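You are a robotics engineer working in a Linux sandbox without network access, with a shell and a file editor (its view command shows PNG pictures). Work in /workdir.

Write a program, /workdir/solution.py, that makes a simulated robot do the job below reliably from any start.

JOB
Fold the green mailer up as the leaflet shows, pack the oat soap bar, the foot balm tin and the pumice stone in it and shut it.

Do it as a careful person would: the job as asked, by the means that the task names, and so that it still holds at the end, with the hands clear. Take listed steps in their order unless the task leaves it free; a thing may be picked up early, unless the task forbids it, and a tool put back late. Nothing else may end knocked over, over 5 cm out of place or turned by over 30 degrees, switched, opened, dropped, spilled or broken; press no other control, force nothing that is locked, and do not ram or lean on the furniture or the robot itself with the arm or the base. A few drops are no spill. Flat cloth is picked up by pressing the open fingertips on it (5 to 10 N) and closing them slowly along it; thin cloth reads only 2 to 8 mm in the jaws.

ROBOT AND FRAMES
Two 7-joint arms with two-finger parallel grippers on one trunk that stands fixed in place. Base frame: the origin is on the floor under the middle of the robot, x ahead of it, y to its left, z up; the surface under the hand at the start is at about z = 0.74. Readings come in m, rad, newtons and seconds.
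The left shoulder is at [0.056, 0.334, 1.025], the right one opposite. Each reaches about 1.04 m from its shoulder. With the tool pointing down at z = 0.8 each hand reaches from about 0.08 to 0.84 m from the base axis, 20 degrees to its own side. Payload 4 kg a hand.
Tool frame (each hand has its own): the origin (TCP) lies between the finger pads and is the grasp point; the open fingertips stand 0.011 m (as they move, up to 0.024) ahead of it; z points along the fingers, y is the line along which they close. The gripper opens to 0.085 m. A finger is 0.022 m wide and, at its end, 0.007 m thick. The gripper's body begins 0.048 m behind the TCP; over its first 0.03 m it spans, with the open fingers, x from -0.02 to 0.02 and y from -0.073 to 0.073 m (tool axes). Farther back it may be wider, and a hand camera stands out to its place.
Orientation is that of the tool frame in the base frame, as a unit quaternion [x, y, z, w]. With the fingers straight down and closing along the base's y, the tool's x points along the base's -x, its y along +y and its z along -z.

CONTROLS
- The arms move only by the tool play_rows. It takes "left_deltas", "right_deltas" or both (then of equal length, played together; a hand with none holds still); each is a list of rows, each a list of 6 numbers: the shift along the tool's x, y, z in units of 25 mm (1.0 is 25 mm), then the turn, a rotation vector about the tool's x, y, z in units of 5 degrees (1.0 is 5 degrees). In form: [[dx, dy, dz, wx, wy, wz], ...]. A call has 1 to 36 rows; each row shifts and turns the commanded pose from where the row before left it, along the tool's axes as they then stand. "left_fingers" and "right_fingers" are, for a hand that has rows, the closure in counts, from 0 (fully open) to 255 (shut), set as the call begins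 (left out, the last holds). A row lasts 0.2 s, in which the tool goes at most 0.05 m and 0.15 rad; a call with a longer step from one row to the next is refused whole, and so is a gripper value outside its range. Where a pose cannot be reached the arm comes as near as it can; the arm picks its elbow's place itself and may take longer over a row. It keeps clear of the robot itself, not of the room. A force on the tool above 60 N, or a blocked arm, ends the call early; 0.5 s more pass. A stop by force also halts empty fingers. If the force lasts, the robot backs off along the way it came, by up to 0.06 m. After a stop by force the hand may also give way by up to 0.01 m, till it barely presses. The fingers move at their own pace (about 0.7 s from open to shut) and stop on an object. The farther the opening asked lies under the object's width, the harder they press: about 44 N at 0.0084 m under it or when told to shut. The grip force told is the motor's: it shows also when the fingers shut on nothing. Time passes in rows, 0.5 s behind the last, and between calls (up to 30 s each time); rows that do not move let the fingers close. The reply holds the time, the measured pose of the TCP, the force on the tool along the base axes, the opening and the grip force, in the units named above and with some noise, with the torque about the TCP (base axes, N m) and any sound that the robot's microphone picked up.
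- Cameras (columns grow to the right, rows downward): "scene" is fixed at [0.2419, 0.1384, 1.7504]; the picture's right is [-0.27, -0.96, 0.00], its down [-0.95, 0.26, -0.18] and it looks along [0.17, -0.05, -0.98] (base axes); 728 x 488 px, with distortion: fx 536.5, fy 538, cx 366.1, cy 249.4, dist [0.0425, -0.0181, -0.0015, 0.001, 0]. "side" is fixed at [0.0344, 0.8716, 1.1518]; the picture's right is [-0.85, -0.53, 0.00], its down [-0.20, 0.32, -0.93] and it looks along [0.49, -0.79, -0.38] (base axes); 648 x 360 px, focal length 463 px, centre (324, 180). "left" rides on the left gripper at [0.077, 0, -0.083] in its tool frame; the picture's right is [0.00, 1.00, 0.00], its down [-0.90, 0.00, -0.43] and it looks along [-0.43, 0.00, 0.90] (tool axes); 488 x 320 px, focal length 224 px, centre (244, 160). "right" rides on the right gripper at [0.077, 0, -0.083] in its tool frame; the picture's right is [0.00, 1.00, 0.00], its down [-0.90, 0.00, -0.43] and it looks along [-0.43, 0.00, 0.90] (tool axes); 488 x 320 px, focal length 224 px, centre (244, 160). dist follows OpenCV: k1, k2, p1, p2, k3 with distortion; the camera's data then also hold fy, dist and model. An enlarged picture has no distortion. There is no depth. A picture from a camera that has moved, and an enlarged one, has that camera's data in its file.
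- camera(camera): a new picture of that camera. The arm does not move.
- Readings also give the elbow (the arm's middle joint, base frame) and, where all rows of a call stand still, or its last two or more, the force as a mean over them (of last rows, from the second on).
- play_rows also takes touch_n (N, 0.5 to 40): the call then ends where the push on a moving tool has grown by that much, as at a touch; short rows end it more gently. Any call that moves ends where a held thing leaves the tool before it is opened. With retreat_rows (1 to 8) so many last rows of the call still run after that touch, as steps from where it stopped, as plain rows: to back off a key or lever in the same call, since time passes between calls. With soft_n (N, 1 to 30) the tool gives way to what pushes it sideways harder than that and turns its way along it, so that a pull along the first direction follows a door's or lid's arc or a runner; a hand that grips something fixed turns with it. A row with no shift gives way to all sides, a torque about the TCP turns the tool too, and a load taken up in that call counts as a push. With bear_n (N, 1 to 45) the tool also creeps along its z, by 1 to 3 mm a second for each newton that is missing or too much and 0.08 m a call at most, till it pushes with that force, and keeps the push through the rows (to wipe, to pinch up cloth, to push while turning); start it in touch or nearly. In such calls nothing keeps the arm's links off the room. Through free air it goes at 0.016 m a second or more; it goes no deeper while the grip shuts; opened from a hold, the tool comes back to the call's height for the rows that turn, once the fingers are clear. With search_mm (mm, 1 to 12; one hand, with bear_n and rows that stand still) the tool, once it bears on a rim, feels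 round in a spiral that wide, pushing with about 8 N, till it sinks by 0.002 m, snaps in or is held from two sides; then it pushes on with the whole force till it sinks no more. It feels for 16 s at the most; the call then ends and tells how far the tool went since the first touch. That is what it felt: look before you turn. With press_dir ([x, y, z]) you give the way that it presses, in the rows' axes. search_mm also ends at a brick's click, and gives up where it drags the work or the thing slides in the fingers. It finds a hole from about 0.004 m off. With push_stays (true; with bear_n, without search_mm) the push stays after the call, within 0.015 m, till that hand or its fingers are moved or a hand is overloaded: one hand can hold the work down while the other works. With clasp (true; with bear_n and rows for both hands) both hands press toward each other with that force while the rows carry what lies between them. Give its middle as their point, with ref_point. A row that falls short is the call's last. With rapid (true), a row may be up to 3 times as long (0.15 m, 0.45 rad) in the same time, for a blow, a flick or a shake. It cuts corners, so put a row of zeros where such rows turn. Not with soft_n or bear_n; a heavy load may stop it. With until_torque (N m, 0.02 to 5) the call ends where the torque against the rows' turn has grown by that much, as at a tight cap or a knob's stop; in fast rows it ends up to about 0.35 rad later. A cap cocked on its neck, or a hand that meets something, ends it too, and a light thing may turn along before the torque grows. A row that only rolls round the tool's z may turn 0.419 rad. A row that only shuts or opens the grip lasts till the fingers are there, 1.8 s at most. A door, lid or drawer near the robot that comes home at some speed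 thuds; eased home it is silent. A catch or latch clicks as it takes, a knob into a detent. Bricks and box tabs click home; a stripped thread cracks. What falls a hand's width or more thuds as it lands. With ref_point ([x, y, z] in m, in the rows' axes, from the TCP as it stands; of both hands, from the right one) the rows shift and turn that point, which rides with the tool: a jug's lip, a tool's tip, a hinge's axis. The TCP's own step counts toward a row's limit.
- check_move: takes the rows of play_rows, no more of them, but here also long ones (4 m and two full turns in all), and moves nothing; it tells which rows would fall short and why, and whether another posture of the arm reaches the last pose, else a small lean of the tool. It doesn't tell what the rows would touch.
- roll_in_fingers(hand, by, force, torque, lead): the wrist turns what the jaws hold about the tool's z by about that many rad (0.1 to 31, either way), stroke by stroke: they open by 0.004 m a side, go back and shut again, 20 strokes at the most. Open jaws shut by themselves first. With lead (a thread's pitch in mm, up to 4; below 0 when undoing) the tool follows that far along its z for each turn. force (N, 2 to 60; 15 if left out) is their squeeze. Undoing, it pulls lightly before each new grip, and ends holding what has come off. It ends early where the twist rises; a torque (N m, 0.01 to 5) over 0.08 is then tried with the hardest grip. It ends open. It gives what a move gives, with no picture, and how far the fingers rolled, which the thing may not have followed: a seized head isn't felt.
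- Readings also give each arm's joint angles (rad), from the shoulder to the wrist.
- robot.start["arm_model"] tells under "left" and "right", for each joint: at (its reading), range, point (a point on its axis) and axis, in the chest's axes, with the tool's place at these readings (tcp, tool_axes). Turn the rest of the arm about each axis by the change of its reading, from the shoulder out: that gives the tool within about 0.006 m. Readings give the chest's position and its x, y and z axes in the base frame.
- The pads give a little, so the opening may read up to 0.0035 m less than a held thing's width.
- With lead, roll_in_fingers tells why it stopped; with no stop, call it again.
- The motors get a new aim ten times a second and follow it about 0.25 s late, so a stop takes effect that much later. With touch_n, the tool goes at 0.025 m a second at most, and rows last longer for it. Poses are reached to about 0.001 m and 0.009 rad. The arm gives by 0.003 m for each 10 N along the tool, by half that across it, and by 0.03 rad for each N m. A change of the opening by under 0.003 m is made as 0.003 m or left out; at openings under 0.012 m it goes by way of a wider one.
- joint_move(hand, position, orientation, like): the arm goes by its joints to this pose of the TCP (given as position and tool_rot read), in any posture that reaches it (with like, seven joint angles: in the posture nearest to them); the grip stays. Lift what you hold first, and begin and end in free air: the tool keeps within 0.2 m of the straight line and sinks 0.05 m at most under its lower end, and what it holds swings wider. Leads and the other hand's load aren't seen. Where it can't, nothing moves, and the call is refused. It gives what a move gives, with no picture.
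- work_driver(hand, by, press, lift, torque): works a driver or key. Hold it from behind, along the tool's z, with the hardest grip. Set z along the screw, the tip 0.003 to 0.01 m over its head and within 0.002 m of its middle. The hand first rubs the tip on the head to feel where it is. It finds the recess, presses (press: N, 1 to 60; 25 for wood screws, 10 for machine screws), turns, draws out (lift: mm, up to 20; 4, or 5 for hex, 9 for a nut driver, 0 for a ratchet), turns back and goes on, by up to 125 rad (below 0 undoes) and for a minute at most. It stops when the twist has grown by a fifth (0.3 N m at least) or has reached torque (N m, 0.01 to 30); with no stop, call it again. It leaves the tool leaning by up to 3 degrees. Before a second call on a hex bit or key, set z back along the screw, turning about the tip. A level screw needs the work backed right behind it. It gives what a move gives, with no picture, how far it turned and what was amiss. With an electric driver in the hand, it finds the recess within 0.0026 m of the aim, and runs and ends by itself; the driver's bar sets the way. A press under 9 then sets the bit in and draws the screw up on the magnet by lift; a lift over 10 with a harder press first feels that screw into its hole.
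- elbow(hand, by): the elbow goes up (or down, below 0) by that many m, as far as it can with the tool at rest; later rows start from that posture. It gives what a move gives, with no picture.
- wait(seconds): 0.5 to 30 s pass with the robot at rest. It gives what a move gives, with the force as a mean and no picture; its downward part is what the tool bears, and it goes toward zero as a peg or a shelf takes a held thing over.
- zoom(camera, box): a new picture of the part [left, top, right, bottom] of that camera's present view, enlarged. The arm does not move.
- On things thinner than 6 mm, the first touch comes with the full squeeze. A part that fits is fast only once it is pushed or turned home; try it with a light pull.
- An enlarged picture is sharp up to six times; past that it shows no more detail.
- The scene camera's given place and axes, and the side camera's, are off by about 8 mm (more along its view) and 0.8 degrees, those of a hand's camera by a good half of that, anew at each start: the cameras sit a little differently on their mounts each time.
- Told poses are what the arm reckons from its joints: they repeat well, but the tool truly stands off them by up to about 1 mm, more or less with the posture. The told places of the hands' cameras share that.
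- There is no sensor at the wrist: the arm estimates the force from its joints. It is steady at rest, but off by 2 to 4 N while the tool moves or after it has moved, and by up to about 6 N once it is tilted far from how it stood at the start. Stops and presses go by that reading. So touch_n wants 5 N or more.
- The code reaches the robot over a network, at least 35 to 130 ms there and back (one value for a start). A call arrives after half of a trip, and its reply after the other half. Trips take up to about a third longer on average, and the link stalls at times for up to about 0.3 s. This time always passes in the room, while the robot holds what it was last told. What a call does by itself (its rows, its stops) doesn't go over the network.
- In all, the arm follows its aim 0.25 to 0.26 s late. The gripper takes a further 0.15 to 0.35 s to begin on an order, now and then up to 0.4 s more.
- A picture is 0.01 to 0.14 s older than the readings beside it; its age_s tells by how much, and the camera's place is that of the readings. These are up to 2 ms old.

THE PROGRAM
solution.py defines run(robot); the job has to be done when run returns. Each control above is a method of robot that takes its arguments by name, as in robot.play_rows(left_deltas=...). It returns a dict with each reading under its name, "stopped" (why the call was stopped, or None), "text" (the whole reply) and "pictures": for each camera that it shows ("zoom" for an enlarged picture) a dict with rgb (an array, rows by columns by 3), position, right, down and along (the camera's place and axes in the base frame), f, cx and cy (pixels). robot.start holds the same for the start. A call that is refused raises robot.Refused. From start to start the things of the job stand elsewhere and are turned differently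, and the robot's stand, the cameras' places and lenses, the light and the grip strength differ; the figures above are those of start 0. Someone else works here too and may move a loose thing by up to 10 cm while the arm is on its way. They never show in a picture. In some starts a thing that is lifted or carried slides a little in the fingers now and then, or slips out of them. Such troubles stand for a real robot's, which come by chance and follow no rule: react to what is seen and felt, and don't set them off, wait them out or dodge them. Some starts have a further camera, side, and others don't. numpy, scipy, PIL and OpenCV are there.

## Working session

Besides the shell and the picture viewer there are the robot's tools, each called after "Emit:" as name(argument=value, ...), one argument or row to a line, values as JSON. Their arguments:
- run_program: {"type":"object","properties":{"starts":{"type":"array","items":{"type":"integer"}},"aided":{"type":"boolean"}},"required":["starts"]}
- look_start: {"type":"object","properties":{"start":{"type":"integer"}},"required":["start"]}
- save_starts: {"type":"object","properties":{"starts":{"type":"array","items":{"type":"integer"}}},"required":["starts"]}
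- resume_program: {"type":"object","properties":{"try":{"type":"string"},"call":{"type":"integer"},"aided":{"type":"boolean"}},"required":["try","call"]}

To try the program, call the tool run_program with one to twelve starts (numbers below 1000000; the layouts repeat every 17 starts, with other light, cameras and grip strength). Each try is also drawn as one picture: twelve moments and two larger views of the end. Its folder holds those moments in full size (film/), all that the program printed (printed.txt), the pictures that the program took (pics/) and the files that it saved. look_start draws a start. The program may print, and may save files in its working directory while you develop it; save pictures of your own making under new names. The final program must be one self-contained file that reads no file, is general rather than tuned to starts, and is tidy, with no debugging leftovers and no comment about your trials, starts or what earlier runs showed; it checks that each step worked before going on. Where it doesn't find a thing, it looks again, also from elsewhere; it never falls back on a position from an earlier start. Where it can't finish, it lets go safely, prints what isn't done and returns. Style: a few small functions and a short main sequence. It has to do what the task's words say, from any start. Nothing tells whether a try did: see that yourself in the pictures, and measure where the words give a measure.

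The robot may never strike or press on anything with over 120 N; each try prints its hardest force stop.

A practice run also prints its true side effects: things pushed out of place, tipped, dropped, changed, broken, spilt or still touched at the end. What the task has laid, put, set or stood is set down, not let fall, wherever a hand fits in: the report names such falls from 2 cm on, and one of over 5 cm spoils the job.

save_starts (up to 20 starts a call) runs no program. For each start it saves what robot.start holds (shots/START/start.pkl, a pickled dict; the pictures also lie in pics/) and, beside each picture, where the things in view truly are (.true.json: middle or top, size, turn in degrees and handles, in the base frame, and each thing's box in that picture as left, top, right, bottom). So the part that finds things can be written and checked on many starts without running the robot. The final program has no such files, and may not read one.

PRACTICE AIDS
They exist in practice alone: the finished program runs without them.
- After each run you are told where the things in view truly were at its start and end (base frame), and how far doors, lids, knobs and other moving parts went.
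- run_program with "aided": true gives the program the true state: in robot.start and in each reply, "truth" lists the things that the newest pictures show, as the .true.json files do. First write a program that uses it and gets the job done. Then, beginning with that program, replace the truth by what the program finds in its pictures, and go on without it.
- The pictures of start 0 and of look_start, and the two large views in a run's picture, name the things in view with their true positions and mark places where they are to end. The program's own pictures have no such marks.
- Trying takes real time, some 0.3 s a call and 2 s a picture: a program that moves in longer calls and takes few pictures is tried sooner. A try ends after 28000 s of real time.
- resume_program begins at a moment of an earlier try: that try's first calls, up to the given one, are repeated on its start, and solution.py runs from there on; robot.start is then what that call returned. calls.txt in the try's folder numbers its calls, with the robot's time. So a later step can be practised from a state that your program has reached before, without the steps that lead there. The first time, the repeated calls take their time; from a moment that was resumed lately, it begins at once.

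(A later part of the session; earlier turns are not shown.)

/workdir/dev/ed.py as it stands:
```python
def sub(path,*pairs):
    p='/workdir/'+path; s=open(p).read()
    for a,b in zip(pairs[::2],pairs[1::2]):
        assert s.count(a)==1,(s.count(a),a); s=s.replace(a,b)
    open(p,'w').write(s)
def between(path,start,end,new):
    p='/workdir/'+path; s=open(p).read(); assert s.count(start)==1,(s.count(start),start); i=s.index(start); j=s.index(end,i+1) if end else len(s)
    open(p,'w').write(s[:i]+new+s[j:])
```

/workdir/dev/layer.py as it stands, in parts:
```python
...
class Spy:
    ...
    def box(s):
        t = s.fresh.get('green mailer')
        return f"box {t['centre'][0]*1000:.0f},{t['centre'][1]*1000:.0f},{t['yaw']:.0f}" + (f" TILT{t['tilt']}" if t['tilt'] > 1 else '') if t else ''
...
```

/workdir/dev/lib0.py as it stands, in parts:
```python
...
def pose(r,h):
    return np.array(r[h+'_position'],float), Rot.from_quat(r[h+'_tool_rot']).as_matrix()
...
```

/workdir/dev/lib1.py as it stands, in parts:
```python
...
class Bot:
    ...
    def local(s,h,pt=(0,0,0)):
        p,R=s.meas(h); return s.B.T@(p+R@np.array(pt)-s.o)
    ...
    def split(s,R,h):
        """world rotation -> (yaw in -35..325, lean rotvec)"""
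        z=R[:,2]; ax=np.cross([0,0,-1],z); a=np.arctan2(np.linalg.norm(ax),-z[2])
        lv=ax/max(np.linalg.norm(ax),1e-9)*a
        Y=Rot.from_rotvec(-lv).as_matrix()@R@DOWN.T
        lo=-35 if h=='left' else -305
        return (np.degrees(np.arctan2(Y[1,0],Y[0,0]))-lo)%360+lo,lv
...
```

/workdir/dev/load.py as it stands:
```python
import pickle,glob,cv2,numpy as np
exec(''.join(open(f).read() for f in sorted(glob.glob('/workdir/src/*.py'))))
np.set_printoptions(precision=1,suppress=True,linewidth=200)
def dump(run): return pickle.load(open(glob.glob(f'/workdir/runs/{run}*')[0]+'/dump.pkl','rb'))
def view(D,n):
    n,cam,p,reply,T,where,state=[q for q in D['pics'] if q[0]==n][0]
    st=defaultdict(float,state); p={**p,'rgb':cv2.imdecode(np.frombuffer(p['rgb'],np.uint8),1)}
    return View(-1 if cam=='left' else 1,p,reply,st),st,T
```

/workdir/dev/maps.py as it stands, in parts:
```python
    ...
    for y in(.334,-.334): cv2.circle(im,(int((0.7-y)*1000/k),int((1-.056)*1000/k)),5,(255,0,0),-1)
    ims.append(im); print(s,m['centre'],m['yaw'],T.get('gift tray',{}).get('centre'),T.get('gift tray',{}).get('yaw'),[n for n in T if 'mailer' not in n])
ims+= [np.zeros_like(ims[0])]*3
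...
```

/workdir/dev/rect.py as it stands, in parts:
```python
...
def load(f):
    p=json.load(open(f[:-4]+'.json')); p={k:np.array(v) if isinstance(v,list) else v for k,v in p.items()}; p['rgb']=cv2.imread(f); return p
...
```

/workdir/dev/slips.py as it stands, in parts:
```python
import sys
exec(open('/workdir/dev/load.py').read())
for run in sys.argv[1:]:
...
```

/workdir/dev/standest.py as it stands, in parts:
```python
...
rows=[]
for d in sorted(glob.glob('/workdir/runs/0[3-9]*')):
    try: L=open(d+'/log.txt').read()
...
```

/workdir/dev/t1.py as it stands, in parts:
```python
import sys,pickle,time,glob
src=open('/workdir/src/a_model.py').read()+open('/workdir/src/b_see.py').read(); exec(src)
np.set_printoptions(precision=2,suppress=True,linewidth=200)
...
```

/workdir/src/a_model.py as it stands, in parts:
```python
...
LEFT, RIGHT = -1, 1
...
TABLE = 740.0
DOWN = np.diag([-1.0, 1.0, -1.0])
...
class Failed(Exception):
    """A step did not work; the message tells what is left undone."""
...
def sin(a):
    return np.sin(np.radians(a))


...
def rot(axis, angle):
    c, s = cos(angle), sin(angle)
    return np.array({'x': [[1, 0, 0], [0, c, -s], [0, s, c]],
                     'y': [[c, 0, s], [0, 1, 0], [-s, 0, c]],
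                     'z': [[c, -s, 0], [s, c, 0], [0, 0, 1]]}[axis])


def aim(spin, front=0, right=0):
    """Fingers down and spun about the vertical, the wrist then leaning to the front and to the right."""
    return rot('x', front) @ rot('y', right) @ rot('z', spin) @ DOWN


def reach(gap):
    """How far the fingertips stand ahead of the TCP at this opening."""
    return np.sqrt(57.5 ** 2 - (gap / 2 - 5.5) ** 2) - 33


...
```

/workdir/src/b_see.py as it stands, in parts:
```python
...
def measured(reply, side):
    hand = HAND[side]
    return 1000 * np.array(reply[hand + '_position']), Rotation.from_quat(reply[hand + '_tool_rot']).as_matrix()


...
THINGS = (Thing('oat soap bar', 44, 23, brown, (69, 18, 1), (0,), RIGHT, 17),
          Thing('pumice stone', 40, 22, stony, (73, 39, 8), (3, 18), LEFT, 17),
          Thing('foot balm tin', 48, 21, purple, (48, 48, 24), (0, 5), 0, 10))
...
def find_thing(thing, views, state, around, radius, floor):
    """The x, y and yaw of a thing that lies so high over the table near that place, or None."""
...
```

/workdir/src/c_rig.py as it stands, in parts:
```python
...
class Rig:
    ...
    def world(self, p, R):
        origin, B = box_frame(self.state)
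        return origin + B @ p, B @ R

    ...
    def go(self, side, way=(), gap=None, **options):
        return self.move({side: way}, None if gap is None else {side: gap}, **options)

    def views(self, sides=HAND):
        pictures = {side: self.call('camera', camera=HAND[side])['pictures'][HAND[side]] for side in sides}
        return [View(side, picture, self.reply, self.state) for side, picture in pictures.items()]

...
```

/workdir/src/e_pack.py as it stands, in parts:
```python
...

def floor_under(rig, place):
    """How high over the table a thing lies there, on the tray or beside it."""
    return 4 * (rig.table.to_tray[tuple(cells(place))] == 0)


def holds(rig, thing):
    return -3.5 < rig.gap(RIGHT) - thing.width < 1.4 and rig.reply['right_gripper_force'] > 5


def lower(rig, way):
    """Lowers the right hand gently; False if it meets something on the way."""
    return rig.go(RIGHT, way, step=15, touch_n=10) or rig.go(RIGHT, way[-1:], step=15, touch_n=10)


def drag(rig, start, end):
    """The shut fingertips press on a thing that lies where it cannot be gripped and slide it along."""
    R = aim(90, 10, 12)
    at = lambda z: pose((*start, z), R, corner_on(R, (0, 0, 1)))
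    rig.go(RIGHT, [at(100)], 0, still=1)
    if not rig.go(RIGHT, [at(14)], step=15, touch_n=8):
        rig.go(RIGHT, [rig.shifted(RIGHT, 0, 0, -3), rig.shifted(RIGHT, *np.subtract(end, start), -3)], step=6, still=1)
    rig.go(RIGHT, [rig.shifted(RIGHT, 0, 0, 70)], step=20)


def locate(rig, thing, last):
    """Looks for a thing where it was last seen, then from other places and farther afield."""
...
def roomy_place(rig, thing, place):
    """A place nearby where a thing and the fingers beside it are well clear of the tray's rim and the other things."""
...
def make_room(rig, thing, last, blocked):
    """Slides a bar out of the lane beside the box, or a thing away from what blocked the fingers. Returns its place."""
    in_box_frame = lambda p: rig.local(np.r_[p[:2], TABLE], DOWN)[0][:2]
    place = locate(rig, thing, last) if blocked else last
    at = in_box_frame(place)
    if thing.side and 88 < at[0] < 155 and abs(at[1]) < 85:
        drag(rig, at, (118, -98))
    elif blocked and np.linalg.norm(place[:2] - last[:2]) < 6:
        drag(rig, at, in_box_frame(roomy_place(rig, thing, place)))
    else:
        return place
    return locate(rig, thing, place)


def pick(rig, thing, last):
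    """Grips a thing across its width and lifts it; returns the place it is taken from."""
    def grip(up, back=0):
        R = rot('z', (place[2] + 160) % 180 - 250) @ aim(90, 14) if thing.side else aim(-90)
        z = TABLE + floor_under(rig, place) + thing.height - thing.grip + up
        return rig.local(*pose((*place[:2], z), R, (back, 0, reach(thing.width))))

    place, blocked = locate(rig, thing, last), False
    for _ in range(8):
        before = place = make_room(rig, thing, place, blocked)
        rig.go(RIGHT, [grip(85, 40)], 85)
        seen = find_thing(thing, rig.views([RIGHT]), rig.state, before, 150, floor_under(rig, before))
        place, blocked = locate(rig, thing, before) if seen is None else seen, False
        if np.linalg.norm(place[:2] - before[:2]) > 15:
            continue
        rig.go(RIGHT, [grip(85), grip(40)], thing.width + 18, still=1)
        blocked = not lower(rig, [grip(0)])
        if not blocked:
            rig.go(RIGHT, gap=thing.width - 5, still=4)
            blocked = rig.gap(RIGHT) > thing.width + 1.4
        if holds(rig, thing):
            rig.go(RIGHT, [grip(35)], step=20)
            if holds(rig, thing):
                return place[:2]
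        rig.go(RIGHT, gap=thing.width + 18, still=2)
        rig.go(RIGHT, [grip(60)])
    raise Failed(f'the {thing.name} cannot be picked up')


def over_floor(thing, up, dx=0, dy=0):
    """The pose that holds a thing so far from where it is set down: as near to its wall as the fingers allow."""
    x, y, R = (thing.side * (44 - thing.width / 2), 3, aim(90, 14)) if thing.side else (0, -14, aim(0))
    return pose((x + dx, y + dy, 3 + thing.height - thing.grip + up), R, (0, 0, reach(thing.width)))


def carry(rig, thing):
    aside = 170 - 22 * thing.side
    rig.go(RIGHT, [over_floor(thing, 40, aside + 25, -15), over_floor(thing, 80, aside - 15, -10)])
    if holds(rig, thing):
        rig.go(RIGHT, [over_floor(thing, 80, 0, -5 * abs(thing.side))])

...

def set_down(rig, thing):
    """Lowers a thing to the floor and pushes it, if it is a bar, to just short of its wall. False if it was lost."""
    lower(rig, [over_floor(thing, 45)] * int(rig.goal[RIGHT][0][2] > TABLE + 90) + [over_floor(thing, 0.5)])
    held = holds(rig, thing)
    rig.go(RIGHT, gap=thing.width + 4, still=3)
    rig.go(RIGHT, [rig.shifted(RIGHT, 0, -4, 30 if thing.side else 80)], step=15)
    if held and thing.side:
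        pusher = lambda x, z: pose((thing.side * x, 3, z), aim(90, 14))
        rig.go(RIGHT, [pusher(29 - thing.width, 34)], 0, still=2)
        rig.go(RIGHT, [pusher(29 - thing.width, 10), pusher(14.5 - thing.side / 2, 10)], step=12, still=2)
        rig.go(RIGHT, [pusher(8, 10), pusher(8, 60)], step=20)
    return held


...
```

```bash
cd /workdir; python3 dev/sum.py 068 | cut -c1-330; sed -n '/== pack/,/== bend_tuck/p' runs/068_start143/log.txt | grep -v ELBOW | sed -E 's/ \| box.*//; s/the force on the tool changed.*/touch/; s/; the commanded pose.*//' | cut -c1-130 | head -110
```

```text
068_start135 surv6/2 su8/22 rb9/15 rf12/22 fre8/23 fle8/15 sw9/8 rlw14/4 rrw17/7 fb16/34 hl4/4 pack50/4 bt4/5 fw28/6 ti9/6 sl8/4 | DONE
     [157]left-tool
068_start136 surv6/2 su4/21 rb9/18 rf12/26 fre8/27 fle8/15 sw9/10 rlw20/9 rrw21/5 fb15/33 hl4/6 pack50/3 bt4/4 fw28/9 ti9/10 sl8/7 | DONE
     [133]left-tool; [284] err -0.6,3.1,-0.5 q0.91 0.2s; [288]reach
068_start137 surv6/3 su8/18 rb9/13 rf12/25 fre8/27 fle8/10 sw9/12 rlw15/6 rrw17/6 fb14/30 hl4/4 pack50/3 bt4/5 fw28/6 ti9/8 sl8/3 | DONE
     [137]left-tool; [159]left-tool; [270] err 1.3,2.6,-2.0 q0.90 0.2s; [287]reach
068_start138 surv6/3 su8/17 rb9/16 rf12/20 fre8/21 fle8/12 sw9/7 rlw19/8 rrw22/23 fb16/34 hl4/5 pack50/4 bt4/4 fw28/7 ti9/4 sl8/7 | DONE
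     [162]left-tool; [203]oat:-1,3,0; [292] err -1.3,3.3,0.1 q0.82 0.2s; [296]reach
068_start139 surv6/2 su12/16 rb9/16 rf16/16 fre8/20 fle8/14 sw10/6 rlw16/7 rrw21/6 fb16/29 hl4/2 pack50/3 bt4/5 fw28/5 ti9/6 sl8/4 | DONE
     [156]left-tool; [157]left-tool; [237]pumice:-3,0,-1; [294] err -1.0,3.2,1.5 q0.88 0.2s; [307] err -2.4,4.1,1.0 q0.91 0.2s
068_start140 surv6/2 su8/20 rb9/14 rf12/21 fre8/23 fle8/13 sw10/6 rlw19/7 rrw17/6 fb15/32 hl4/4 pack50/2 bt4/4 fw28/5 ti9/7 sl8/4 | DONE
     [156] err -4.0,0.4,0.1 q0.85 0.2s; [163]left-tool; [197]oat:3,2,-1; [275] err -0.8,4.2,-1.6 q0.90 0.2s; [288] err -0.3,4.8,-0.1 q0.81 0.2s; [292]reach; [310] err 2.7,0.3,0.2 q0.64 0.2s; [318] err 3.3,-1.6,0.3 q0.94 0.1s
068_start141 surv6/4 su12/20 rb9/16 rf12/20 fre8/25 fle8/13 sw9/8 rlw19/9 rrw21/13 fb15/33 hl4/5 pack50/6 bt4/4 fw28/8 ti9/6 sl8/7 | DONE
     [299] err -2.3,3.8,0.5 q0.83 0.2s; [303]reach
068_start142 surv6/2 su8/18 rb9/16 rf12/21 fre8/25 fle8/15 sw11/7 rlw19/6 rrw17/8 fb14/30 hl4/7 pack50/5 bt4/6 fw28/4 ti9/6 sl8/5 | DONE
     [72] err 3.0,-3.1,1.1 q0.93 0.2s; [168]left-tool; [277] err 2.0,3.7,-1.8 q0.97 0.2s; [291] err 1.2,4.6,-0.6 q0.84 0.2s; [295]reach
068_start143 surv6/2 su4/18 rb9/15 rf16/17 fre8/21 fle8/12 sw9/6 rlw19/8 rrw16/6 fb15/30 hl4/5 pack197/51 bt4/4 fw29/5 ti9/6 sl12/4 | FAILED in shut_lid at call 487: the lid does not stay shut with its flap inside
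     [202]left-tool; [208]stopped in row 1 (right hand): the force on the tool c; [212]stopped in row 7 (right hand): the force on the tool c; [213]stopped in row 1 (right hand): the force on the tool c; [220]stopped in row 1 (right hand): the force on the tool c; [224]stopped in row 7 (right hand): the force on the tool c; [225
068_start144 surv6/3 su8/18 rb9/16 rf12/24 fre8/25 fle8/11 sw15/12 rlw14/7 rrw16/6 fb13/28 hl4/5 pack50/3 bt4/6 fw28/8 ti11/7 sl8/6 | DONE
     [113]left-tool; [225]pumice:1,3,0; [294] err -1.0,4.1,1.3 q0.91 0.2s; [298]reach; [304]left-tool; [305]left-tool
068_start145 surv6/2 su8/18 rb9/14 rf16/20 fre8/23 fle8/13 sw9/6 rlw19/10 rrw17/6 fb15/34 hl4/5 pack51/3 bt4/5 fw28/7 ti9/6 sl8/4 | DONE
     [169]left-tool; [202]oat:None; [299]reach
068_start146 surv6/2 su8/18 rb9/16 rf12/20 fre8/23 fle8/13 sw9/8 rlw14/6 rrw21/7 fb15/33 hl4/4 pack50/5 bt4/6 fw28/6 ti9/6 sl8/5 | DONE
     [289]reach
== pack
[188] 272s look_in:1106 |r [85,-5,97] F[0,-1,0] g0/34
[189] 274s look_in:1107 |r [-29,11,126] F[0,-1,0] g0/34
[191] 276s stow:1116 |r [180,-19,150] F[-1,0,1] g0/34
[192] 280s locate:997 |r [272,5,179] F[-1,0,0] g85/0
   FIND[194] oat soap bar [405. -39.  91.] true [405. -39. 755.] -89.0 tilt0
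[195] 282s pick:1043 |r [286,-78,116] F[-1,0,1] g85/0
   FIND[196] oat soap bar [405. -38.  91.] true [405. -39. 755.] -89.0 tilt0
[197] 284s pick:1048 |r [248,-79,54] F[-1,1,1] g62/0
[198] 286s lower:978 |r [248,-78,14] F[-1,0,2] g62/0
[199] 288s pick:1051 |r [248,-79,10] F[-1,0,2] g43/25
[200] 289s pick:1054 |r [249,-79,45] F[-1,0,0] g43/25
[201] 293s carry:1070 |r [155,-7,89] F[-2,-1,0] g43/25
[202] 294s carry:1072 |r [22,-2,88] F[1,-1,0] g36/0
    > stopped in row 4 (right hand): the held thing left the tool
[203] 295s carry:1072 |r [22,-2,88] F[2,-2,2] g39/0
[204] 296s look_in:1106 |r [23,-7,97] F[0,-1,1] g39/0
[205] 298s look_in:1107 |r [-29,10,125] F[0,-1,1] g0/34
   NEW[206] [39.6 21.5] oat [36, 20, 15]y169t0
[207] 299s drag:985 |r [36,29,103] F[-2,-1,1] g0/33
[208] 300s drag:986 |r [35,29,103] F[0,0,1] g0/32
    > stopped in row 1 (right hand): touch
[209] 302s drag:987 |r [12,14,105] F[6,0,7] g0/32
[210] 303s drag:988 |r [8,10,170] F[1,-1,1] g0/33
[211] 305s take_up:1082 |r [14,-3,90] F[-2,-1,1] g58/0
[212] 308s lower:978 |r [14,1,27] F[-1,-1,4] g58/0
    > stopped in row 7 (right hand): touch
[213] 310s lower:978 |r [14,1,27] F[0,-2,4] g58/1
    > stopped in row 1 (right hand): touch
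[214] 312s take_up:1084 |r [14,3,27] F[0,0,7] g40/1
[215] 314s take_up:1088 |r [14,2,30] F[0,0,1] g58/0
[216] 314s look_in:1106 |r [16,-4,101] F[-1,0,-1] g58/0
[217] 316s look_in:1107 |r [-29,11,124] F[-2,-1,-1] g0/34
   NEW[218] [29.3 22.6] oat [27, 22, 15]y169t0
[219] 317s drag:985 |r [24,31,106] F[-2,-2,5] g0/35
[220] 318s drag:986 |r [25,31,105] F[-3,0,2] g0/35
    > stopped in row 1 (right hand): touch
[221] 320s drag:987 |r [12,14,105] F[5,0,7] g0/35
[222] 321s drag:988 |r [10,13,173] F[-1,0,0] g0/34
[223] 323s take_up:1082 |r [12,-4,92] F[-1,-1,2] g58/0
[224] 326s lower:978 |r [12,1,27] F[2,-2,3] g58/1
    > stopped in row 7 (right hand): touch
[225] 328s lower:978 |r [13,1,27] F[1,-2,3] g58/1
    > stopped in row 1 (right hand): touch
[226] 330s take_up:1084 |r [12,3,27] F[1,0,6] g39/1
[227] 332s take_up:1088 |r [12,2,30] F[0,-1,1] g58/0
[228] 332s look_in:1106 |r [13,-4,101] F[1,0,0] g58/0
[229] 334s look_in:1107 |r [-30,11,125] F[-1,-1,-1] g0/31
   NEW[230] [19.4 23.4] oat [17, 23, 15]y169t0
[231] 335s drag:985 |r [13,31,107] F[-4,-1,7] g0/31
[232] 337s drag:986 |r [13,32,107] F[-1,-2,5] g0/32
    > stopped in row 1 (right hand): touch
[233] 338s drag:987 |r [10,14,106] F[2,1,7] g0/31
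[234] 340s drag:988 |r [9,12,172] F[0,-2,0] g0/31
[235] 341s take_up:1082 |r [14,-4,90] F[-1,-2,1] g58/0
[236] 345s lower:978 |r [13,-1,27] F[1,-2,3] g58/1
    > stopped in row 7 (right hand): touch
[237] 346s lower:978 |r [13,0,27] F[1,-2,5] g58/0
    > stopped in row 1 (right hand): touch
[238] 348s take_up:1084 |r [13,2,26] F[0,0,6] g40/1
[239] 350s take_up:1088 |r [13,1,30] F[0,0,1] g58/0
[240] 351s look_in:1106 |r [14,-5,102] F[-1,0,0] g58/0
[241] 352s look_in:1107 |r [-30,9,124] F[1,-2,-1] g0/34
   NEW[242] [10.2 24.8] oat [8, 25, 15]y170t0
[243] 354s drag:985 |r [3,32,107] F[-5,-2,8] g0/35
[244] 355s drag:986 |r [3,33,107] F[-3,-2,4] g0/35
    > stopped in row 2 (right hand): touch
[245] 356s drag:987 |r [9,10,105] F[-2,1,5] g0/35
[246] 358s drag:988 |r [9,12,172] F[2,-2,1] g0/35
[247] 359s take_up:1082 |r [16,-4,90] F[-1,-1,1] g58/0
[248] 363s lower:978 |r [15,0,23] F[1,-1,4] g58/0
    > stopped in row 7 (right hand): touch
[249] 364s lower:978 |r [12,0,23] F[1,0,4] g58/0
    > stopped in row 1 (right hand): touch
[250] 367s take_up:1084 |r [10,1,24] F[1,-1,8] g40/1
[251] 369s take_up:1088 |r [11,0,27] F[0,0,1] g58/0
[252] 370s look_in:1106 |r [12,-4,99] F[-2,-1,0] g58/0
[253] 371s look_in:1107 |r [-30,11,124] F[0,-2,0] g0/34
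   NEW[254] [ 0.  25.1] oat [-3, 24, 15]y171t0
[255] 373s stow:1116 |r [180,-18,148] F[-1,-1,0] g0/34
[256] 377s locate:997 |r [272,5,177] F[0,0,0] g85/0
   FIND[258] pumice stone [562. -37.  90.] true [561. -37. 755.] -89.0 tilt0
[259] 380s pick:1043 |r [284,79,112] F[1,0,2] g85/0
   FIND[260] pumice stone None true [561. -37. 755.] -89.0 tilt0
[261] 381s locate:997 |r [273,79,176] F[1,0,0] g85/0
   FIND[262] pumice stone [562. -36.  90.] true [561. -37. 755.] -89.0 tilt0
[263] 383s pick:1048 |r [246,78,50] F[-1,0,2] g58/0
[264] 385s lower:978 |r [247,79,10] F[-1,0,1] g58/0
[265] 387s pick:1051 |r [247,78,7] F[-1,0,2] g40/28
[266] 388s pick:1054 |r [247,78,42] F[-3,1,-1] g40/28
[267] 392s carry:1070 |r [153,-7,86] F[-2,0,1] g40/28
[268] 394s carry:1072 |r [-23,-2,87] F[-1,-1,1] g40/28
[269] 397s lower:978 |r [-24,4,28] F[-1,-1,2] g40/28
    > stopped in row 6 (right hand): touch
[270] 398s lower:978 |r [-24,4,28] F[-1,-1,2] g40/28
    > stopped in row 2 (right hand): touch
[271] 400s set_down:1095 |r [-24,3,29] F[-1,-1,2] g44/0
[272] 401s set_down:1096 |r [-24,-1,58] F[0,-1,2] g44/0
[273] 402s set_down:1099 |r [9,3,47] F[0,-4,21] g0/33
[274] 404s set_down:1100 |r [-16,2,45] F[13,-11,48] g0/33
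[275] 406s set_down:1101 |r [-8,2,60] F[-1,0,1] g0/34
    > stopped in row 4 (right hand): the held thing left the tool
[276] 406s set_down:1101 |r [-8,3,60] F[-1,0,1] g0/34
[277] 407s look_in:1106 |r [-7,-3,96] F[-2,1,2] g0/35
[278] 408s look_in:1107 |r [-30,10,125] F[0,-2,1] g0/35
   NEW[279] [-29.8 -11.3] oat [-7, 26, 15]y174t0 pumi[-28, -12, 29]y90t25
[280] 410s drag:985 |r [-35,-4,103] F[-2,-1,2] g0/35
[281] 413s drag:986 |r [-36,-4,49] F[-1,-1,2] g0/35
    > stopped in row 5 (right hand): touch
[282] 415s drag:987 |r [-23,9,49] F[-1,-2,7] g0/34
```

```bash
cd /workdir && for d in runs/*; do [ -f $d/log.txt ] && grep -B1 "left the tool" $d/log.txt | grep -E "^\[[0-9]+\] [0-9]+s (carry|pick|lower|take_up|stow|pack)" | cut -c1-90 | sed "s|^|$(basename $d) |"; done; grep -l "== pack" runs/*/log.txt | xargs grep -l "== survey" | wc -l; cat dev/drops.py; cat dev/mont.py
```

```text
040_start7 [224] 342s lower:934 |r [22,3,29] F[-1,1,2] g40/0 | box 480,208,-90 back=90 front=89 Lt=88
068_start143 [202] 294s carry:1072 |r [22,-2,88] F[1,-1,0] g36/0 | box 483,210,-89 back=90 front=89 Lt=
52

_carry = carry; DROPPED = set()
def carry(rig, thing):
    if thing.name in DROPPED: return _carry(rig, thing)
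    DROPPED.add(thing.name); i = THINGS.index(thing)
    k = (int(rig.table.tray[0] / 4 + rig.table.tray[1] / 4) + 3 * i) % 8
    x = (130, 108, 88, 70, 52, 35, 10, 60)[k]; x0 = thing.side * (44 - thing.width / 2); aside = 170 - 22 * thing.side
    rig.go(RIGHT, [over_floor(thing, 40, aside + 25, -15), over_floor(thing, 80, aside - 15, -10), over_floor(thing, 80, x - x0, -8)])
    rig.robot.out.append(f'   DROP {thing.name} at {x}')
    rig.go(RIGHT, [over_floor(thing, 80, x - x0 - 30, -6)], thing.width + 10, step=15)
    rig.go(RIGHT, gap=thing.width - 5, still=2)
import sys,cv2,numpy as np,glob
d=glob.glob(f'/workdir/runs/{sys.argv[1]}*')[0]; ims=[]
for n in sys.argv[2].split(','):
    f=glob.glob(f'{d}/pics/{int(n):03d}_*.png')[0]; im=np.uint8(255*(cv2.imread(f)/255)**.7); cv2.putText(im,f.split('/')[-1],(4,14),0,.5,(0,0,255),1); ims.append(im)
while len(ims)%3: ims.append(ims[0]*0)
cv2.imwrite('/tmp/m.png',np.vstack([np.hstack(ims[i:i+3]) for i in range(0,len(ims),3)]))
```

```bash
cd /workdir && cat > dev/dm.py <<'E'
import sys
exec(open('/workdir/dev/load.py').read())
ims=[]
for a in sys.argv[1:]:
    run,ns=a.split(':'); D=pickle.load(open(glob.glob(f'/workdir/runs/{run}*')[0]+'/dump.pkl','rb')); P={q[0]:q for q in D['pics']}
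    for n in ns.split(','):
        im=cv2.imdecode(np.frombuffer(P[int(n)][2]['rgb'],np.uint8),1)[...,::-1]; im=np.ascontiguousarray(np.uint8(255*(im/255)**.7)); cv2.putText(im,n,(4,14),0,.5,(0,0,255),1); ims.append(im)
while len(ims)%3: ims.append(ims[0]*0)
cv2.imwrite('/tmp/m.png',np.vstack([np.hstack(ims[i:i+3]) for i in range(0,len(ims),3)]))
E
python3 dev/dm.py 068_start143:190,206,279; cat dev/slips.py | head -20; grep -n -B3 -A12 "left the tool" runs/039_start11/log.txt | grep -A8 -e carry -e pick -e stow | cut -c1-120 | head -30; python3 - <<'E'
exec(open('/workdir/dev/load.py').read())
D=pickle.load(open('/workdir/runs/068_start143/dump.pkl','rb'))
for n,name,k,r,T in D['calls']:
    if 199<=n<=205:
        print(n,len(k.get('right_deltas',[])),r['right_finger_gap'],r['right_gripper_force'],r['right_position'],[(t['centre'],t['yaw'],t['tilt']) for t in T or [] if 'soap' in t['name']])
E
```

```text
import sys
exec(open('/workdir/dev/load.py').read())
for run in sys.argv[1:]:
  for d in sorted(glob.glob(f'/workdir/runs/{run}*')):
    D=pickle.load(open(d+'/dump.pkl','rb')); L=open(d+'/log.txt').read().split('\n')
    W={int(l[1:l.index(']')]):l.split()[2].split(':')[0] for l in L if l.startswith('[')}
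    print(d.split('/')[-1]); out={}
    for n,name,kw,r,truth in D['calls']:
        T={t['name']:t for t in truth or []}; w=W.get(n)
        if w in('pick','put_in','lower') and r['right_gripper_force']>5 and r['right_finger_gap']>.02:
            p,R=measured(r,1)
            for it in 'pumice stone','oat soap bar','foot balm tin':
                if it in T:
                    t=T[it]; c=R.T@(np.array(t['centre'])*1000-p)
                    if np.linalg.norm(c)<45: out.setdefault(it,[]).append(f"{c[0]:.0f},{c[2]:.0f}t{t['tilt']}")
    print('   ',' | '.join(k[:4]+' '+' '.join(v) for k,v in out.items()))
211-[232] 352s pick:958 |r [347,-17,16] F[1,-1,3] g48/22 | box 446,212,-90 back=90 front=90 Lbe=90 Lfe=90 Li=86 Lo=90 Lt
212-[233] 354s pick:960 |r [347,-17,52] F[2,-1,-1] g48/22 | box 446,212,-90 back=90 front=90 Lbe=90 Lfe=90 Li=86 Lo=90 L
213-[234] 355s put_in:980 |r [151,-25,93] F[0,0,1] g43/0 | box 446,211,-90 Lbe=90 Li=86 Lt=93 Rfe=90 Ri=91 Ro=90 Rt=88 t
214:    > stopped in row 6 (right hand): the held thing left the tool; the commanded pose is now the measured one
215-[235] 356s put_in:980 |r [150,-24,94] F[2,0,1] g43/0 | box 446,211,-90 Lbe=90 Li=86 Lt=93 Rfe=90 Ri=91 Ro=90 Rt=88 t
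216-[236] 358s locate:926 |r [373,-17,179] F[0,1,0] g85/0 | box 446,212,-90 back=90 front=90 Lbe=90 Lfe=90 Li=86 Lo=90 L
217-   FIND[237] foot balm tin None true [412.  32. 751.] -84.0 tilt0
218-[238] 361s locate:926 |r [356,6,228] F[1,0,1] g85/0 | box 446,212,-90 back=90 front=90 Lbe=90 Lfe=90 Li=86 Lo=90 Lt=
219-   FIND[239] foot balm tin [411.  28.   0.] true [412.  32. 751.] -84.0 tilt0
220-[240] 364s pick:951 |r [222,-36,107] F[1,0,1] g85/0 | box 446,212,-90 back=90 Lbe=90 Lfe=90 Li=86 Lo=90 Lt=93 Rt=88 
221-   FIND[241] foot balm tin [412.  31.   0.] true [412.  32. 751.] -84.0 tilt0
222-[242] 366s pick:956 |r [179,-35,55] F[1,0,1] g66/0 | box 446,211,-90 Lbe=90 Li=86 Lo=90 Lt=93 Rfe=90 Ri=91 Ro=90 Rt=
223-[243] 368s lower:936 |r [179,-36,15] F[-2,1,2] g66/0 | box 446,211,-90 Lbe=90 Li=86 Lt=93 Rbe=90 Rfe=90 Ri=91 Ro=90 
224-[244] 370s pick:958 |r [179,-35,11] F[-1,0,1] g48/20 | box 446,211,-90 Lbe=90 Li=86 Lt=93 Rbe=90 Rfe=90 Ri=91 Ro=90 
225-[245] 371s pick:960 |r [180,-35,46] F[0,-1,1] g48/20 | box 446,211,-90 Lbe=90 Li=86 Lo=90 Lt=93 Rfe=90 Ri=91 Ro=90 R
226-[246] 372s put_in:980 |r [150,-24,94] F[0,0,0] g48/19 | box 446,211,-90 Lbe=90 Li=86 Lt=93 Rfe=90 Ri=91 Ro=90 Rt=88 
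227-[247] 374s put_in:982 |r [44,-18,92] F[1,-2,0] g44/0 | box 446,211,-90 front=90 Lt=93 Rbe=90 Rfe=90 Ri=91 Ro=90 Rt=8
228:    > stopped in row 3 (right hand): the held thing left the tool; the commanded pose is now the measured one
229-[248] 375s put_in:982 |r [-1,-14,94] F[2,-1,1] g44/0 | box 446,211,-90 back=90 front=90 Lbe=90 Li=86 Lo=90 Lt=93 Ri=
230-[249] 376s locate:926 |r [204,-35,180] F[0,-2,2] g85/0 | box 446,211,-90 back=90 front=90 Lbe=90 Lfe=90 Li=86 Lo=90 
231-[250] 378s locate:927 ELBOW |r [204,-35,179] F[0,0,2] g85/0 | box 446,211,-90 back=90 front=90 Lbe=90 Lfe=90 Li=86 L
232-   FIND[251] foot balm tin [423.  69.   0.] true [422.  70. 751.] -78.0 tilt0
233-[252] 379s pick:951 |r [181,-23,106] F[1,-2,3] g85/0 | box 446,211,-90 Lbe=90 Li=86 Lo=90 Lt=93 Rfe=90 Ro=90 Rt=88
234-   FIND[253] foot balm tin [423.  70.   0.] true [422.  70. 751.] -78.0 tilt0
235-[254] 381s pick:956 |r [140,-23,55] F[2,0,1] g66/0 | box 446,211,-90 Lbe=90 Lt=93 Rbe=90 Rfe=90 Ri=91 Ro=90 Rt=88
236-[255] 383s lower:936 |r [141,-24,15] F[-1,1,3] g66/0 | box 446,211,-90 Lbe=90 Li=86 Lt=93 Rbe=90 Rfe=90 Ri=91 Ro=90 
237-[256] 385s pick:958 |r [141,-24,11] F[-1,1,3] g47/20 | box 446,211,-90 Lbe=90 Li=86 Lt=93 Rbe=90 Rfe=90 Ri=91 Ro=90 
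238-[257] 386s pick:960 |r [140,-24,47] F[1,-1,0] g47/20 | box 446,211,-90 Lbe=90 Lt=93 Rbe=90 Rfe=90 Ri=91 Ro=90 Rt=88
239-[258] 387s put_in:980 |r [150,-24,94] F[1,0,0] g47/20 | box 446,211,-90 Lbe=90 Li=86 Lt=93 Rfe=90 Ri=91 Ro=90 Rt=88
240-[259] 389s put_in:982 |r [-2,-14,93] F[1,-1,2] g47/19 | box 446,211,-90 back=90 front=90 Lbe=90 Li=86 Lo=90 Lt=93 Ri
199 5 0.0433 24.8 [0.4051, -0.0314, 0.7718] [([0.407, -0.069, 0.756], -87.0, 0)]
200 2 0.0433 24.9 [0.4048, -0.0325, 0.8068] [([0.407, -0.069, 0.79], -87.0, 0)]
201 14 0.0433 24.7 [0.4715, 0.0567, 0.8503] [([0.509, 0.057, 0.834], 2.0, 0)]
202 4 0.0365 0.1 [0.4765, 0.1891, 0.8507] [([0.503, 0.174, 0.755], -101.0, 0)]
203 1 0.0391 0.0 [0.476, 0.1895, 0.8502] [([0.503, 0.174, 0.755], -101.0, 0)]
204 1 0.0391 0.1 [0.471, 0.1883, 0.8593] [([0.503, 0.174, 0.755], -101.0, 0)]
205 3 0.0 33.5 [0.4939, 0.2333, 0.8877] [([0.503, 0.174, 0.755], -101.0, 0)]
```

View /tmp/m.png

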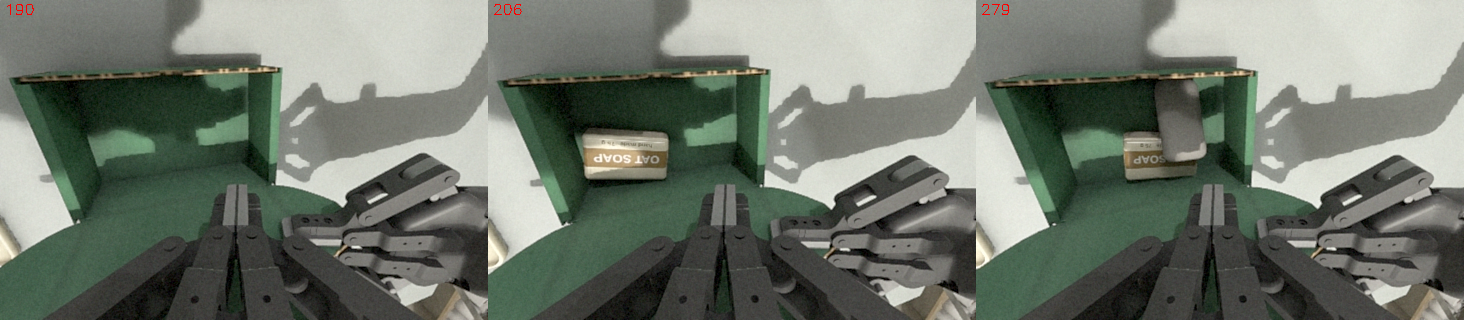

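```bash
cd /workdir && cat > dev/jumps2.py <<'E'
import sys
exec(open('/workdir/dev/load.py').read())
for d in sorted(glob.glob('/workdir/runs/0[3-9]*')):
    try: L=open(d+'/log.txt').read()
    except Exception: continue
    if '== survey' not in L: continue
    D=pickle.load(open(d+'/dump.pkl','rb'))
    if 'calls' not in D: continue
    W={int(l[1:l.index(']')]):l.split()[2] for l in L.split('\n') if l.startswith('[')}
    ev=[(n,r,T) for n,name,k,r,T in D['calls']]+[(q[0],q[3],list(q[4].values())) for q in D['pics']]
    last={}; held=set()
    for n,r,T in sorted(ev,key=lambda e:e[0]):
        for t in T or []:
            if t['name'] in('oat soap bar','pumice stone','foot balm tin','gift tray'):
                c=np.array(t['centre'])*1000
                if t['name'] in last and t['name'] not in held and np.linalg.norm(c-last[t['name']][1])>8:
                    held.add(t['name'])
                    if c[2]<760 and c[1]<130: print(d.split('/')[-1],t['name'],last[t['name']][0],'->',n,W.get(n),(c-last[t['name']][1]).round(),'dist before',round(np.linalg.norm(last[t['name']][2]-last[t['name']][1])),'after',round(np.linalg.norm(measured(r,1)[0]-last[t['name']][1])))
                last[t['name']]=(n,c,measured(r,1)[0])
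E
python3 dev/jumps2.py; cat dev/jumps.py | head -12
```

```text
032_start1 oat soap bar 20 -> 21 slide:649 [ 9. -2.  0.] dist before 170 after 211
032_start1 foot balm tin 20 -> 21 slide:649 [ 7. -6.  0.] dist before 223 after 226
032_start1 pumice stone 20 -> 21 slide:649 [  6. -10.   0.] dist before 286 after 263
032_start1 gift tray 32 -> 33 raise_back:700 [ 8. -6.  0.] dist before 217 after 217
037_start1 oat soap bar 20 -> 21 slide:652 [ 9. -2.  0.] dist before 170 after 211
037_start1 foot balm tin 20 -> 21 slide:652 [ 8. -5.  0.] dist before 223 after 226
037_start1 pumice stone 20 -> 21 slide:652 [  7. -10.   0.] dist before 286 after 263
037_start1 gift tray 32 -> 33 raise_back:705 [ 8. -5.  0.] dist before 218 after 217
040_start3 foot balm tin 293 -> 294 pick:979 [-41.  43.   0.] dist before 114 after 61
040_start7 foot balm tin 211 -> 212 drag:943 [  0. -25.   0.] dist before 138 after 81
040_start7 pumice stone 211 -> 212 drag:943 [  0. -23.   0.] dist before 159 after 117
040_start7 gift tray 209 -> 212 drag:943 [  0. -25.   0.] dist before 286 after 84
064_start134 oat soap bar 191 -> 192 pick:1029 [ 28. -12.   0.] dist before 115 after 57
064_start134 foot balm tin 212 -> 213 drag:982 [11.  5.  0.] dist before 58 after 48
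068_start137 oat soap bar 20 -> 21 slide:685 [10. -3.  0.] dist before 170 after 210
068_start137 foot balm tin 20 -> 21 slide:685 [ 7. -8.  0.] dist before 222 after 216
068_start137 pumice stone 20 -> 21 slide:685 [  6. -12.   0.] dist before 285 after 248
068_start137 gift tray 151 -> 152 roll_side:865 [ 8. -8.  0.] dist before 162 after 104
068_start143 oat soap bar 196 -> 197 pick:1048 [  5. -29.   0.] dist before 117 after 57
import pickle,sys,glob,numpy as np
seen=set()
for d in sorted(glob.glob('runs/*')):
    try: D=pickle.load(open(d+'/dump.pkl','rb'))
    except Exception: continue
    if 'calls' not in D: continue
    last={}; out=[]; low=0; held=0
    for n,name,k,r,T in D['calls']:
        z=min(r[h+'_position'][2] for h in('left','right'))*1000
        if z<800: low=n
        if r['right_gripper_force']>5 and 30<r['right_finger_gap']*1000<55 : held=n
        for t in T or []:
```

```bash
cd /workdir && python3 - <<'E'
exec(open('dev/ed.py').read())
between('src/e_pack.py','def pick(','def set_down(','''def pick(rig, thing, last):
    """Grips a thing across its width and lifts it; returns the place it is taken from.
    The thing may be moved at any time, so it is looked at again from just above and from between the fingers."""
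    def grip(up):
        R = rot('z', (place[2] + 160) % 180 - 250) @ aim(90, 14) if thing.side else aim(-90)
        z = TABLE + floor_under(rig, place) + thing.height - thing.grip + up
        return rig.local(*pose((*place[:2], z), R, (0, 0, reach(thing.width))))

    def sighted():
        return find_thing(thing, rig.views([RIGHT]), rig.state, place, 150, floor_under(rig, place))

    place, blocked = locate(rig, thing, last), False
    for _ in range(8):
        before = place = make_room(rig, thing, place, blocked)
        rig.go(RIGHT, [grip(85), grip(42)], 85)
        seen = sighted()
        place, blocked = locate(rig, thing, before) if seen is None else seen, False
        if apart(place, before) > 15:
            continue
        rig.go(RIGHT, [grip(85)] * (seen is None) + [grip(40)], thing.width + 18, still=2)
        blocked = not lower(rig, [grip(0)])
        seen = sighted()
        if not blocked and (seen is None or apart(seen, place) < 9):
            rig.go(RIGHT, gap=thing.width - 5, still=4)
            blocked = rig.gap(RIGHT) > thing.width + 1.4
        if holds(rig, thing):
            rig.go(RIGHT, [grip(35)], step=20)
            if holds(rig, thing):
                return place[:2]
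        rig.go(RIGHT, gap=thing.width + 18, still=2)
        rig.go(RIGHT, [grip(60)])
    raise Failed(f'the {thing.name} cannot be picked up')


def over_floor(thing, up, dx=0, dy=0, turn=0):
    """The pose that holds a thing so far from where it is set down: as near to its wall as the fingers allow."""
    x, y, R = (thing.side * (44 - thing.width / 2), 3, aim(90, 14)) if thing.side else (0, -14, aim(0))
    return pose((x + dx, y + dy, 3 + thing.height - thing.grip + up), rot('z', turn) @ R, (0, 0, reach(thing.width)))


def carry(rig, thing):
    aside = 170 - 22 * thing.side
    rig.go(RIGHT, [over_floor(thing, 40, aside + 25, -15), over_floor(thing, 80, aside - 15, -10)])
    if holds(rig, thing):
        rig.go(RIGHT, [over_floor(thing, 80, 0, -5 * abs(thing.side))])


def take_up(rig, thing, place):
    """Slides a thing that has fallen into the box to where the fingers fit beside it, and grips it again."""
    around, turn = rig.world(np.r_[place, 0], DOWN)[0], 0
    seen = find_thing(thing, rig.views([RIGHT]), rig.state, around, 60, 3)
    if seen is not None and apart(seen, around) < 15:
        place, turn = in_box_frame(rig, seen), ((seen[2] - rig.state['yaw'] + 15) % 180 - 105) * abs(thing.side)
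    crosswise = sin(turn) ** 6
    gap = thing.width + (14 - 5 * crosswise if thing.side else 5)
    at = lambda up, dy=0: over_floor(thing, up + 4 * crosswise, -8 * thing.side, dy - 16 * crosswise, turn)
    p, R = at(0)
    room = (p + R[:, 2] * reach(thing.width))[:2]
    if apart(place, room) > 2.5:
        drag(rig, place, room)
    rig.go(RIGHT, [at(80, -5)], gap, still=1)
    lower(rig, [at(50), at(1)])
    rig.go(RIGHT, gap=thing.width - 5, still=4)
    if holds(rig, thing):
        rig.go(RIGHT, [at(12), at(50)] * (abs(turn) > 20) + [over_floor(thing, 50 if abs(turn) > 20 else 12)], step=8)
    else:
        rig.go(RIGHT, gap=gap, still=2)


''')
sub('src/e_pack.py',"    R = aim(90, 10, 12)\n    at = lambda z: pose((*start","    R = aim(90, np.clip(10 + start[1] / 2, 5, 25), 12)\n    at = lambda z: pose((*start",
"""    in_box_frame = lambda p: rig.local(np.r_[p[:2], TABLE], DOWN)[0][:2]
""","","at = in_box_frame(place)","at = in_box_frame(rig, place)","in_box_frame(roomy_place(","in_box_frame(rig, roomy_place(",
"blocked and np.linalg.norm(place[:2] - last[:2]) < 6","blocked and apart(place, last) < 6",
"def floor_under(",'''def in_box_frame(rig, place):
    return rig.local(np.r_[place[:2], TABLE], DOWN)[0][:2]


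def floor_under(''')
sub('src/a_model.py',"def reach(gap):",'''def apart(a, b):
    """The level distance between two places."""
    return np.hypot(a[0] - b[0], a[1] - b[1])


def reach(gap):''')
E
cat > dev/drops.py <<'E'

_carry = carry; DROPPED = set()
def carry(rig, thing):
    if thing.name in DROPPED or PLAN[THINGS.index(thing)] is None: return _carry(rig, thing)
    DROPPED.add(thing.name); x, y, turn = PLAN[THINGS.index(thing)]
    x0 = thing.side * (44 - thing.width / 2); aside = 170 - 22 * thing.side
    rig.go(RIGHT, [over_floor(thing, 40, aside + 25, -15), over_floor(thing, 80, aside - 15, -10), over_floor(thing, 80, x - x0, -15), over_floor(thing, 75, x - x0, y - 3, turn)])
    rig.robot.out.append(f'   DROP {thing.name} at {x} {y} {turn}')
    rig.go(RIGHT, [over_floor(thing, 75, x - x0 - 15, y - 3, turn)], thing.width + 10, step=8)
    rig.go(RIGHT, gap=thing.width - 5, still=2)
E
python3 dev/mk.py resume 068_start143 pack pack
```

```text
068_start143 call 187
```

Emit:
resume_program(
  try="068_start143",
  call=187,
  aided=true,
)

```text
start 143: the program ran to its end; ended at 373 s after 69 calls; force stops 0; side effects: gift mailer lid is still touched; gift mailer left dust is still touched; picture: runs/069_start143/film.png
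truly, at the start (base frame, m): green mailer middle [0.377, 0.326, 0.741], turned -72.0 degrees; oat soap bar middle [0.405, -0.039, 0.755], turned -89.0 degrees; green mailer inside top [0.381, 0.327, 0.743], turned -72.0 degrees; foot balm tin middle [0.483, -0.038, 0.754], turned -89.0 degrees; pumice stone middle [0.561, -0.037, 0.755], turned -89.0 degrees; gift tray middle [0.483, -0.038, 0.746], turned -89.0 degrees; green mailer right inner wall middle [0.434, 0.153, 0.741], turned to 0.0 degrees (shut 90.0, open 0.0); green mailer right wall top middle [0.424, 0.184, 0.741], turned to 0.0 degrees (shut 90.0, open 0.0); green mailer left back ear middle [0.421, 0.455, 0.741], turned to 0.0 degrees (shut 90.0, open 0.0); green mailer back wall middle [0.456, 0.352, 0.741], turned to -0.0 degrees (shut 90.0, open 0.0); green mailer left lid wing middle [0.503, 0.471, 0.741], turned to 0.0 degrees (shut 90.0, open 0.0); green mailer lid middle [0.533, 0.377, 0.741], turned to -0.0 degrees (shut 90.0, open 0.0); green mailer right outer wall middle [0.414, 0.214, 0.741], turned to -0.0 degrees (shut 90.0, open 0.0); green mailer left outer wall middle [0.341, 0.438, 0.741], turned to -0.0 degrees (shut 90.0, open 0.0); green mailer right front ear middle [0.334, 0.197, 0.741], turned to -0.0 degrees (shut 90.0, open 0.0); green mailer left wall top middle [0.33, 0.468, 0.741], turned to 0.0 degrees (shut 90.0, open 0.0)
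truly, at the end (base frame, m): green mailer middle [0.482, 0.211, 0.742], turned -90.0 degrees; oat soap bar middle [0.485, 0.163, 0.755], turned -1.0 degrees; green mailer inside top [0.486, 0.211, 0.743], turned -90.0 degrees; foot balm tin middle [0.465, 0.213, 0.754], turned -90.0 degrees; pumice stone middle [0.483, 0.258, 0.754], turned 1.0 degrees; green mailer left lid wing middle [0.536, 0.309, 0.853], turned to -0.4 degrees (shut 90.0, open 0.0); green mailer lid middle [0.537, 0.211, 0.852], turned to 0.2 degrees (shut 90.0, open 0.0); green mailer tuck flap middle [0.538, 0.211, 0.93], turned to -1.5 degrees (shut 90.0, open 0.0); green mailer left wall top middle [0.482, 0.296, 0.8], turned to 89.3 degrees (shut 90.0, open 0.0); green mailer left back ear middle [0.512, 0.296, 0.769], turned to 89.5 degrees (shut 90.0, open 0.0); green mailer left inner wall middle [0.482, 0.292, 0.771], turned to 90.0 degrees (shut 90.0, open 0.0); green mailer left outer wall middle [0.482, 0.299, 0.771], turned to 89.5 degrees (shut 90.0, open 0.0); green mailer back wall middle [0.537, 0.211, 0.771], turned to 89.7 degrees (shut 90.0, open 0.0); green mailer right lid wing middle [0.537, 0.113, 0.853], turned to 0.0 degrees (shut 90.0, open 0.0); green mailer left front ear middle [0.451, 0.296, 0.769], turned to 89.5 degrees (shut 90.0, open 0.0); green mailer front wall middle [0.428, 0.21, 0.77], turned to 89.3 degrees (shut 90.0, open 0.0)
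truly, parts that move: green mailer right inner wall turns from 90 (shut) to 0 (open) degrees: 0 at the start, 0 to 99.8 on the way, 86.3 at the end; green mailer right wall top turns from 90 (shut) to 0 (open) degrees: 0 at the start, 0 to 99.4 on the way, 93 at the end; green mailer left back ear turns from 90 (shut) to 0 (open) degrees: 0 at the start, 0 to 157.9 on the way, 89.5 at the end; green mailer back wall turns from 90 (shut) to 0 (open) degrees: -0 at the start, -0 to 89.9 on the way, 89.7 at the end; green mailer left lid wing turns from 90 (shut) to 0 (open) degrees: 0 at the start, -1 to 0 on the way, -0.4 at the end; green mailer lid turns from 90 (shut) to 0 (open) degrees: -0 at the start, -0.3 to 8.1 on the way, 0.2 at the end; green mailer right outer wall turns from 90 (shut) to 0 (open) degrees: -0 at the start, -0 to 90.5 on the way, 89.5 at the end; green mailer left outer wall turns from 90 (shut) to 0 (open) degrees: -0 at the start, -0 to 90.4 on the way, 89.5 at the end
DONE
```

```bash
cd /workdir && cat > dev/lp.sh <<'E'
#!/bin/bash
d=$(ls -d /workdir/runs/${1:-}* | tail -1); echo $d
sed -n '/== pack/,/== bend_tuck/p' $d/log.txt | grep -v ELBOW | sed -E 's/ \| box.*//; s/stopped in row ([0-9]+).*the force on the tool changed.*/touch r\1/; s/; the commanded pose.*//; s/^\[([0-9]+)\] [0-9]+s/\1/; s/:[0-9]+ \|r//' | cut -c1-110
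E
chmod +x dev/lp.sh; dev/lp.sh | grep -e FIND -e NEW -e touch; python3 - <<'E'
import pickle,glob
D=pickle.load(open(sorted(glob.glob('/workdir/runs/*'))[-1]+'/dump.pkl','rb')); print([q[0] for q in D['pics']])
E
```

```text
   FIND[194] oat soap bar [405. -39.  91.] true [405. -39. 755.] -89.0 tilt0
   FIND[196] oat soap bar [410. -68.  91.] true [410. -68. 755.] -89.0 tilt0
   FIND[198] oat soap bar [410. -68.  91.] true [410. -68. 755.] -89.0 tilt0
   FIND[201] oat soap bar [410. -68.  91.] true [410. -68. 755.] -89.0 tilt0
   NEW[214] [51.8  3.8] oat [49, 6, 15]y89t0
   FIND[217] pumice stone [562. -37.  90.] true [561. -37. 755.] -89.0 tilt0
   FIND[219] pumice stone None true [561. -37. 755.] -89.0 tilt0
   FIND[221] pumice stone [561. -38.  90.] true [561. -37. 755.] -89.0 tilt0
   FIND[224] pumice stone None true [561. -37. 755.] -89.0 tilt0
   NEW[237] [-46.    5.1] oat [49, 6, 15]y89t0 pumi[-47, 3, 14]y91t0
   FIND[241] foot balm tin [484. -38.   0.] true [483. -38. 754.] -89.0 tilt0
   FIND[243] foot balm tin [484. -38.   0.] true [483. -38. 754.] -89.0 tilt0
   FIND[246] foot balm tin [484. -37.   0.] true [483. -38. 754.] -89.0 tilt0
   NEW[256] [  0.9 -17.2] oat [48, 3, 15]y89t0 pumi[-47, 1, 14]y91t0 foot[-2, -17, 14]y0t0
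[190, 194, 196, 198, 201, 214, 217, 219, 221, 224, 237, 241, 243, 246, 256]
```

```bash
cd /workdir && python3 dev/dm.py 069_start143:198,201,217,219,224,246; cat dev/load.py; cat dev/refind.py
```

```text
import pickle,glob,cv2,numpy as np
exec(''.join(open(f).read() for f in sorted(glob.glob('/workdir/src/*.py'))))
np.set_printoptions(precision=1,suppress=True,linewidth=200)
def dump(run): return pickle.load(open(glob.glob(f'/workdir/runs/{run}*')[0]+'/dump.pkl','rb'))
def view(D,n):
    n,cam,p,reply,T,where,state=[q for q in D['pics'] if q[0]==n][0]
    st=defaultdict(float,state); p={**p,'rgb':cv2.imdecode(np.frombuffer(p['rgb'],np.uint8),1)}
    return View(-1 if cam=='left' else 1,p,reply,st),st,T
import sys
exec(open('/workdir/dev/load.py').read())
for d in sorted(sum((glob.glob(f'/workdir/runs/{a}*') for a in sys.argv[1:]),[])):
    D=pickle.load(open(d+'/dump.pkl','rb')); o=defaultdict(list)
    for n,cam,p,reply,T,where,state in D['pics']:
        if where.split(':')[0] in('locate','pick'):
            v,st,T=view(D,n); tray=D['marks']['pack']['table']['tray']
            for name in THINGS:
                f=find_thing(name,[v],st,tray,200,4); c=np.array(T[name]['centre'][:2])*1000
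                e=np.linalg.norm(f[:2]-c); t=abs((f[2]-T[name]['yaw']+90)%180-90)*(name[0]!='f')
                o[name[:4]].append(f'({f[3]*100:.0f})' if c[1]>100 else f'{f[3]*100:.0f}'+(f'!{e:.0f}/{t:.0f}' if e>2.5 or t>3 else ''))
    print(d.split('/')[-1],*[k+' '+' '.join(v) for k,v in o.items()],sep=' | ')
```

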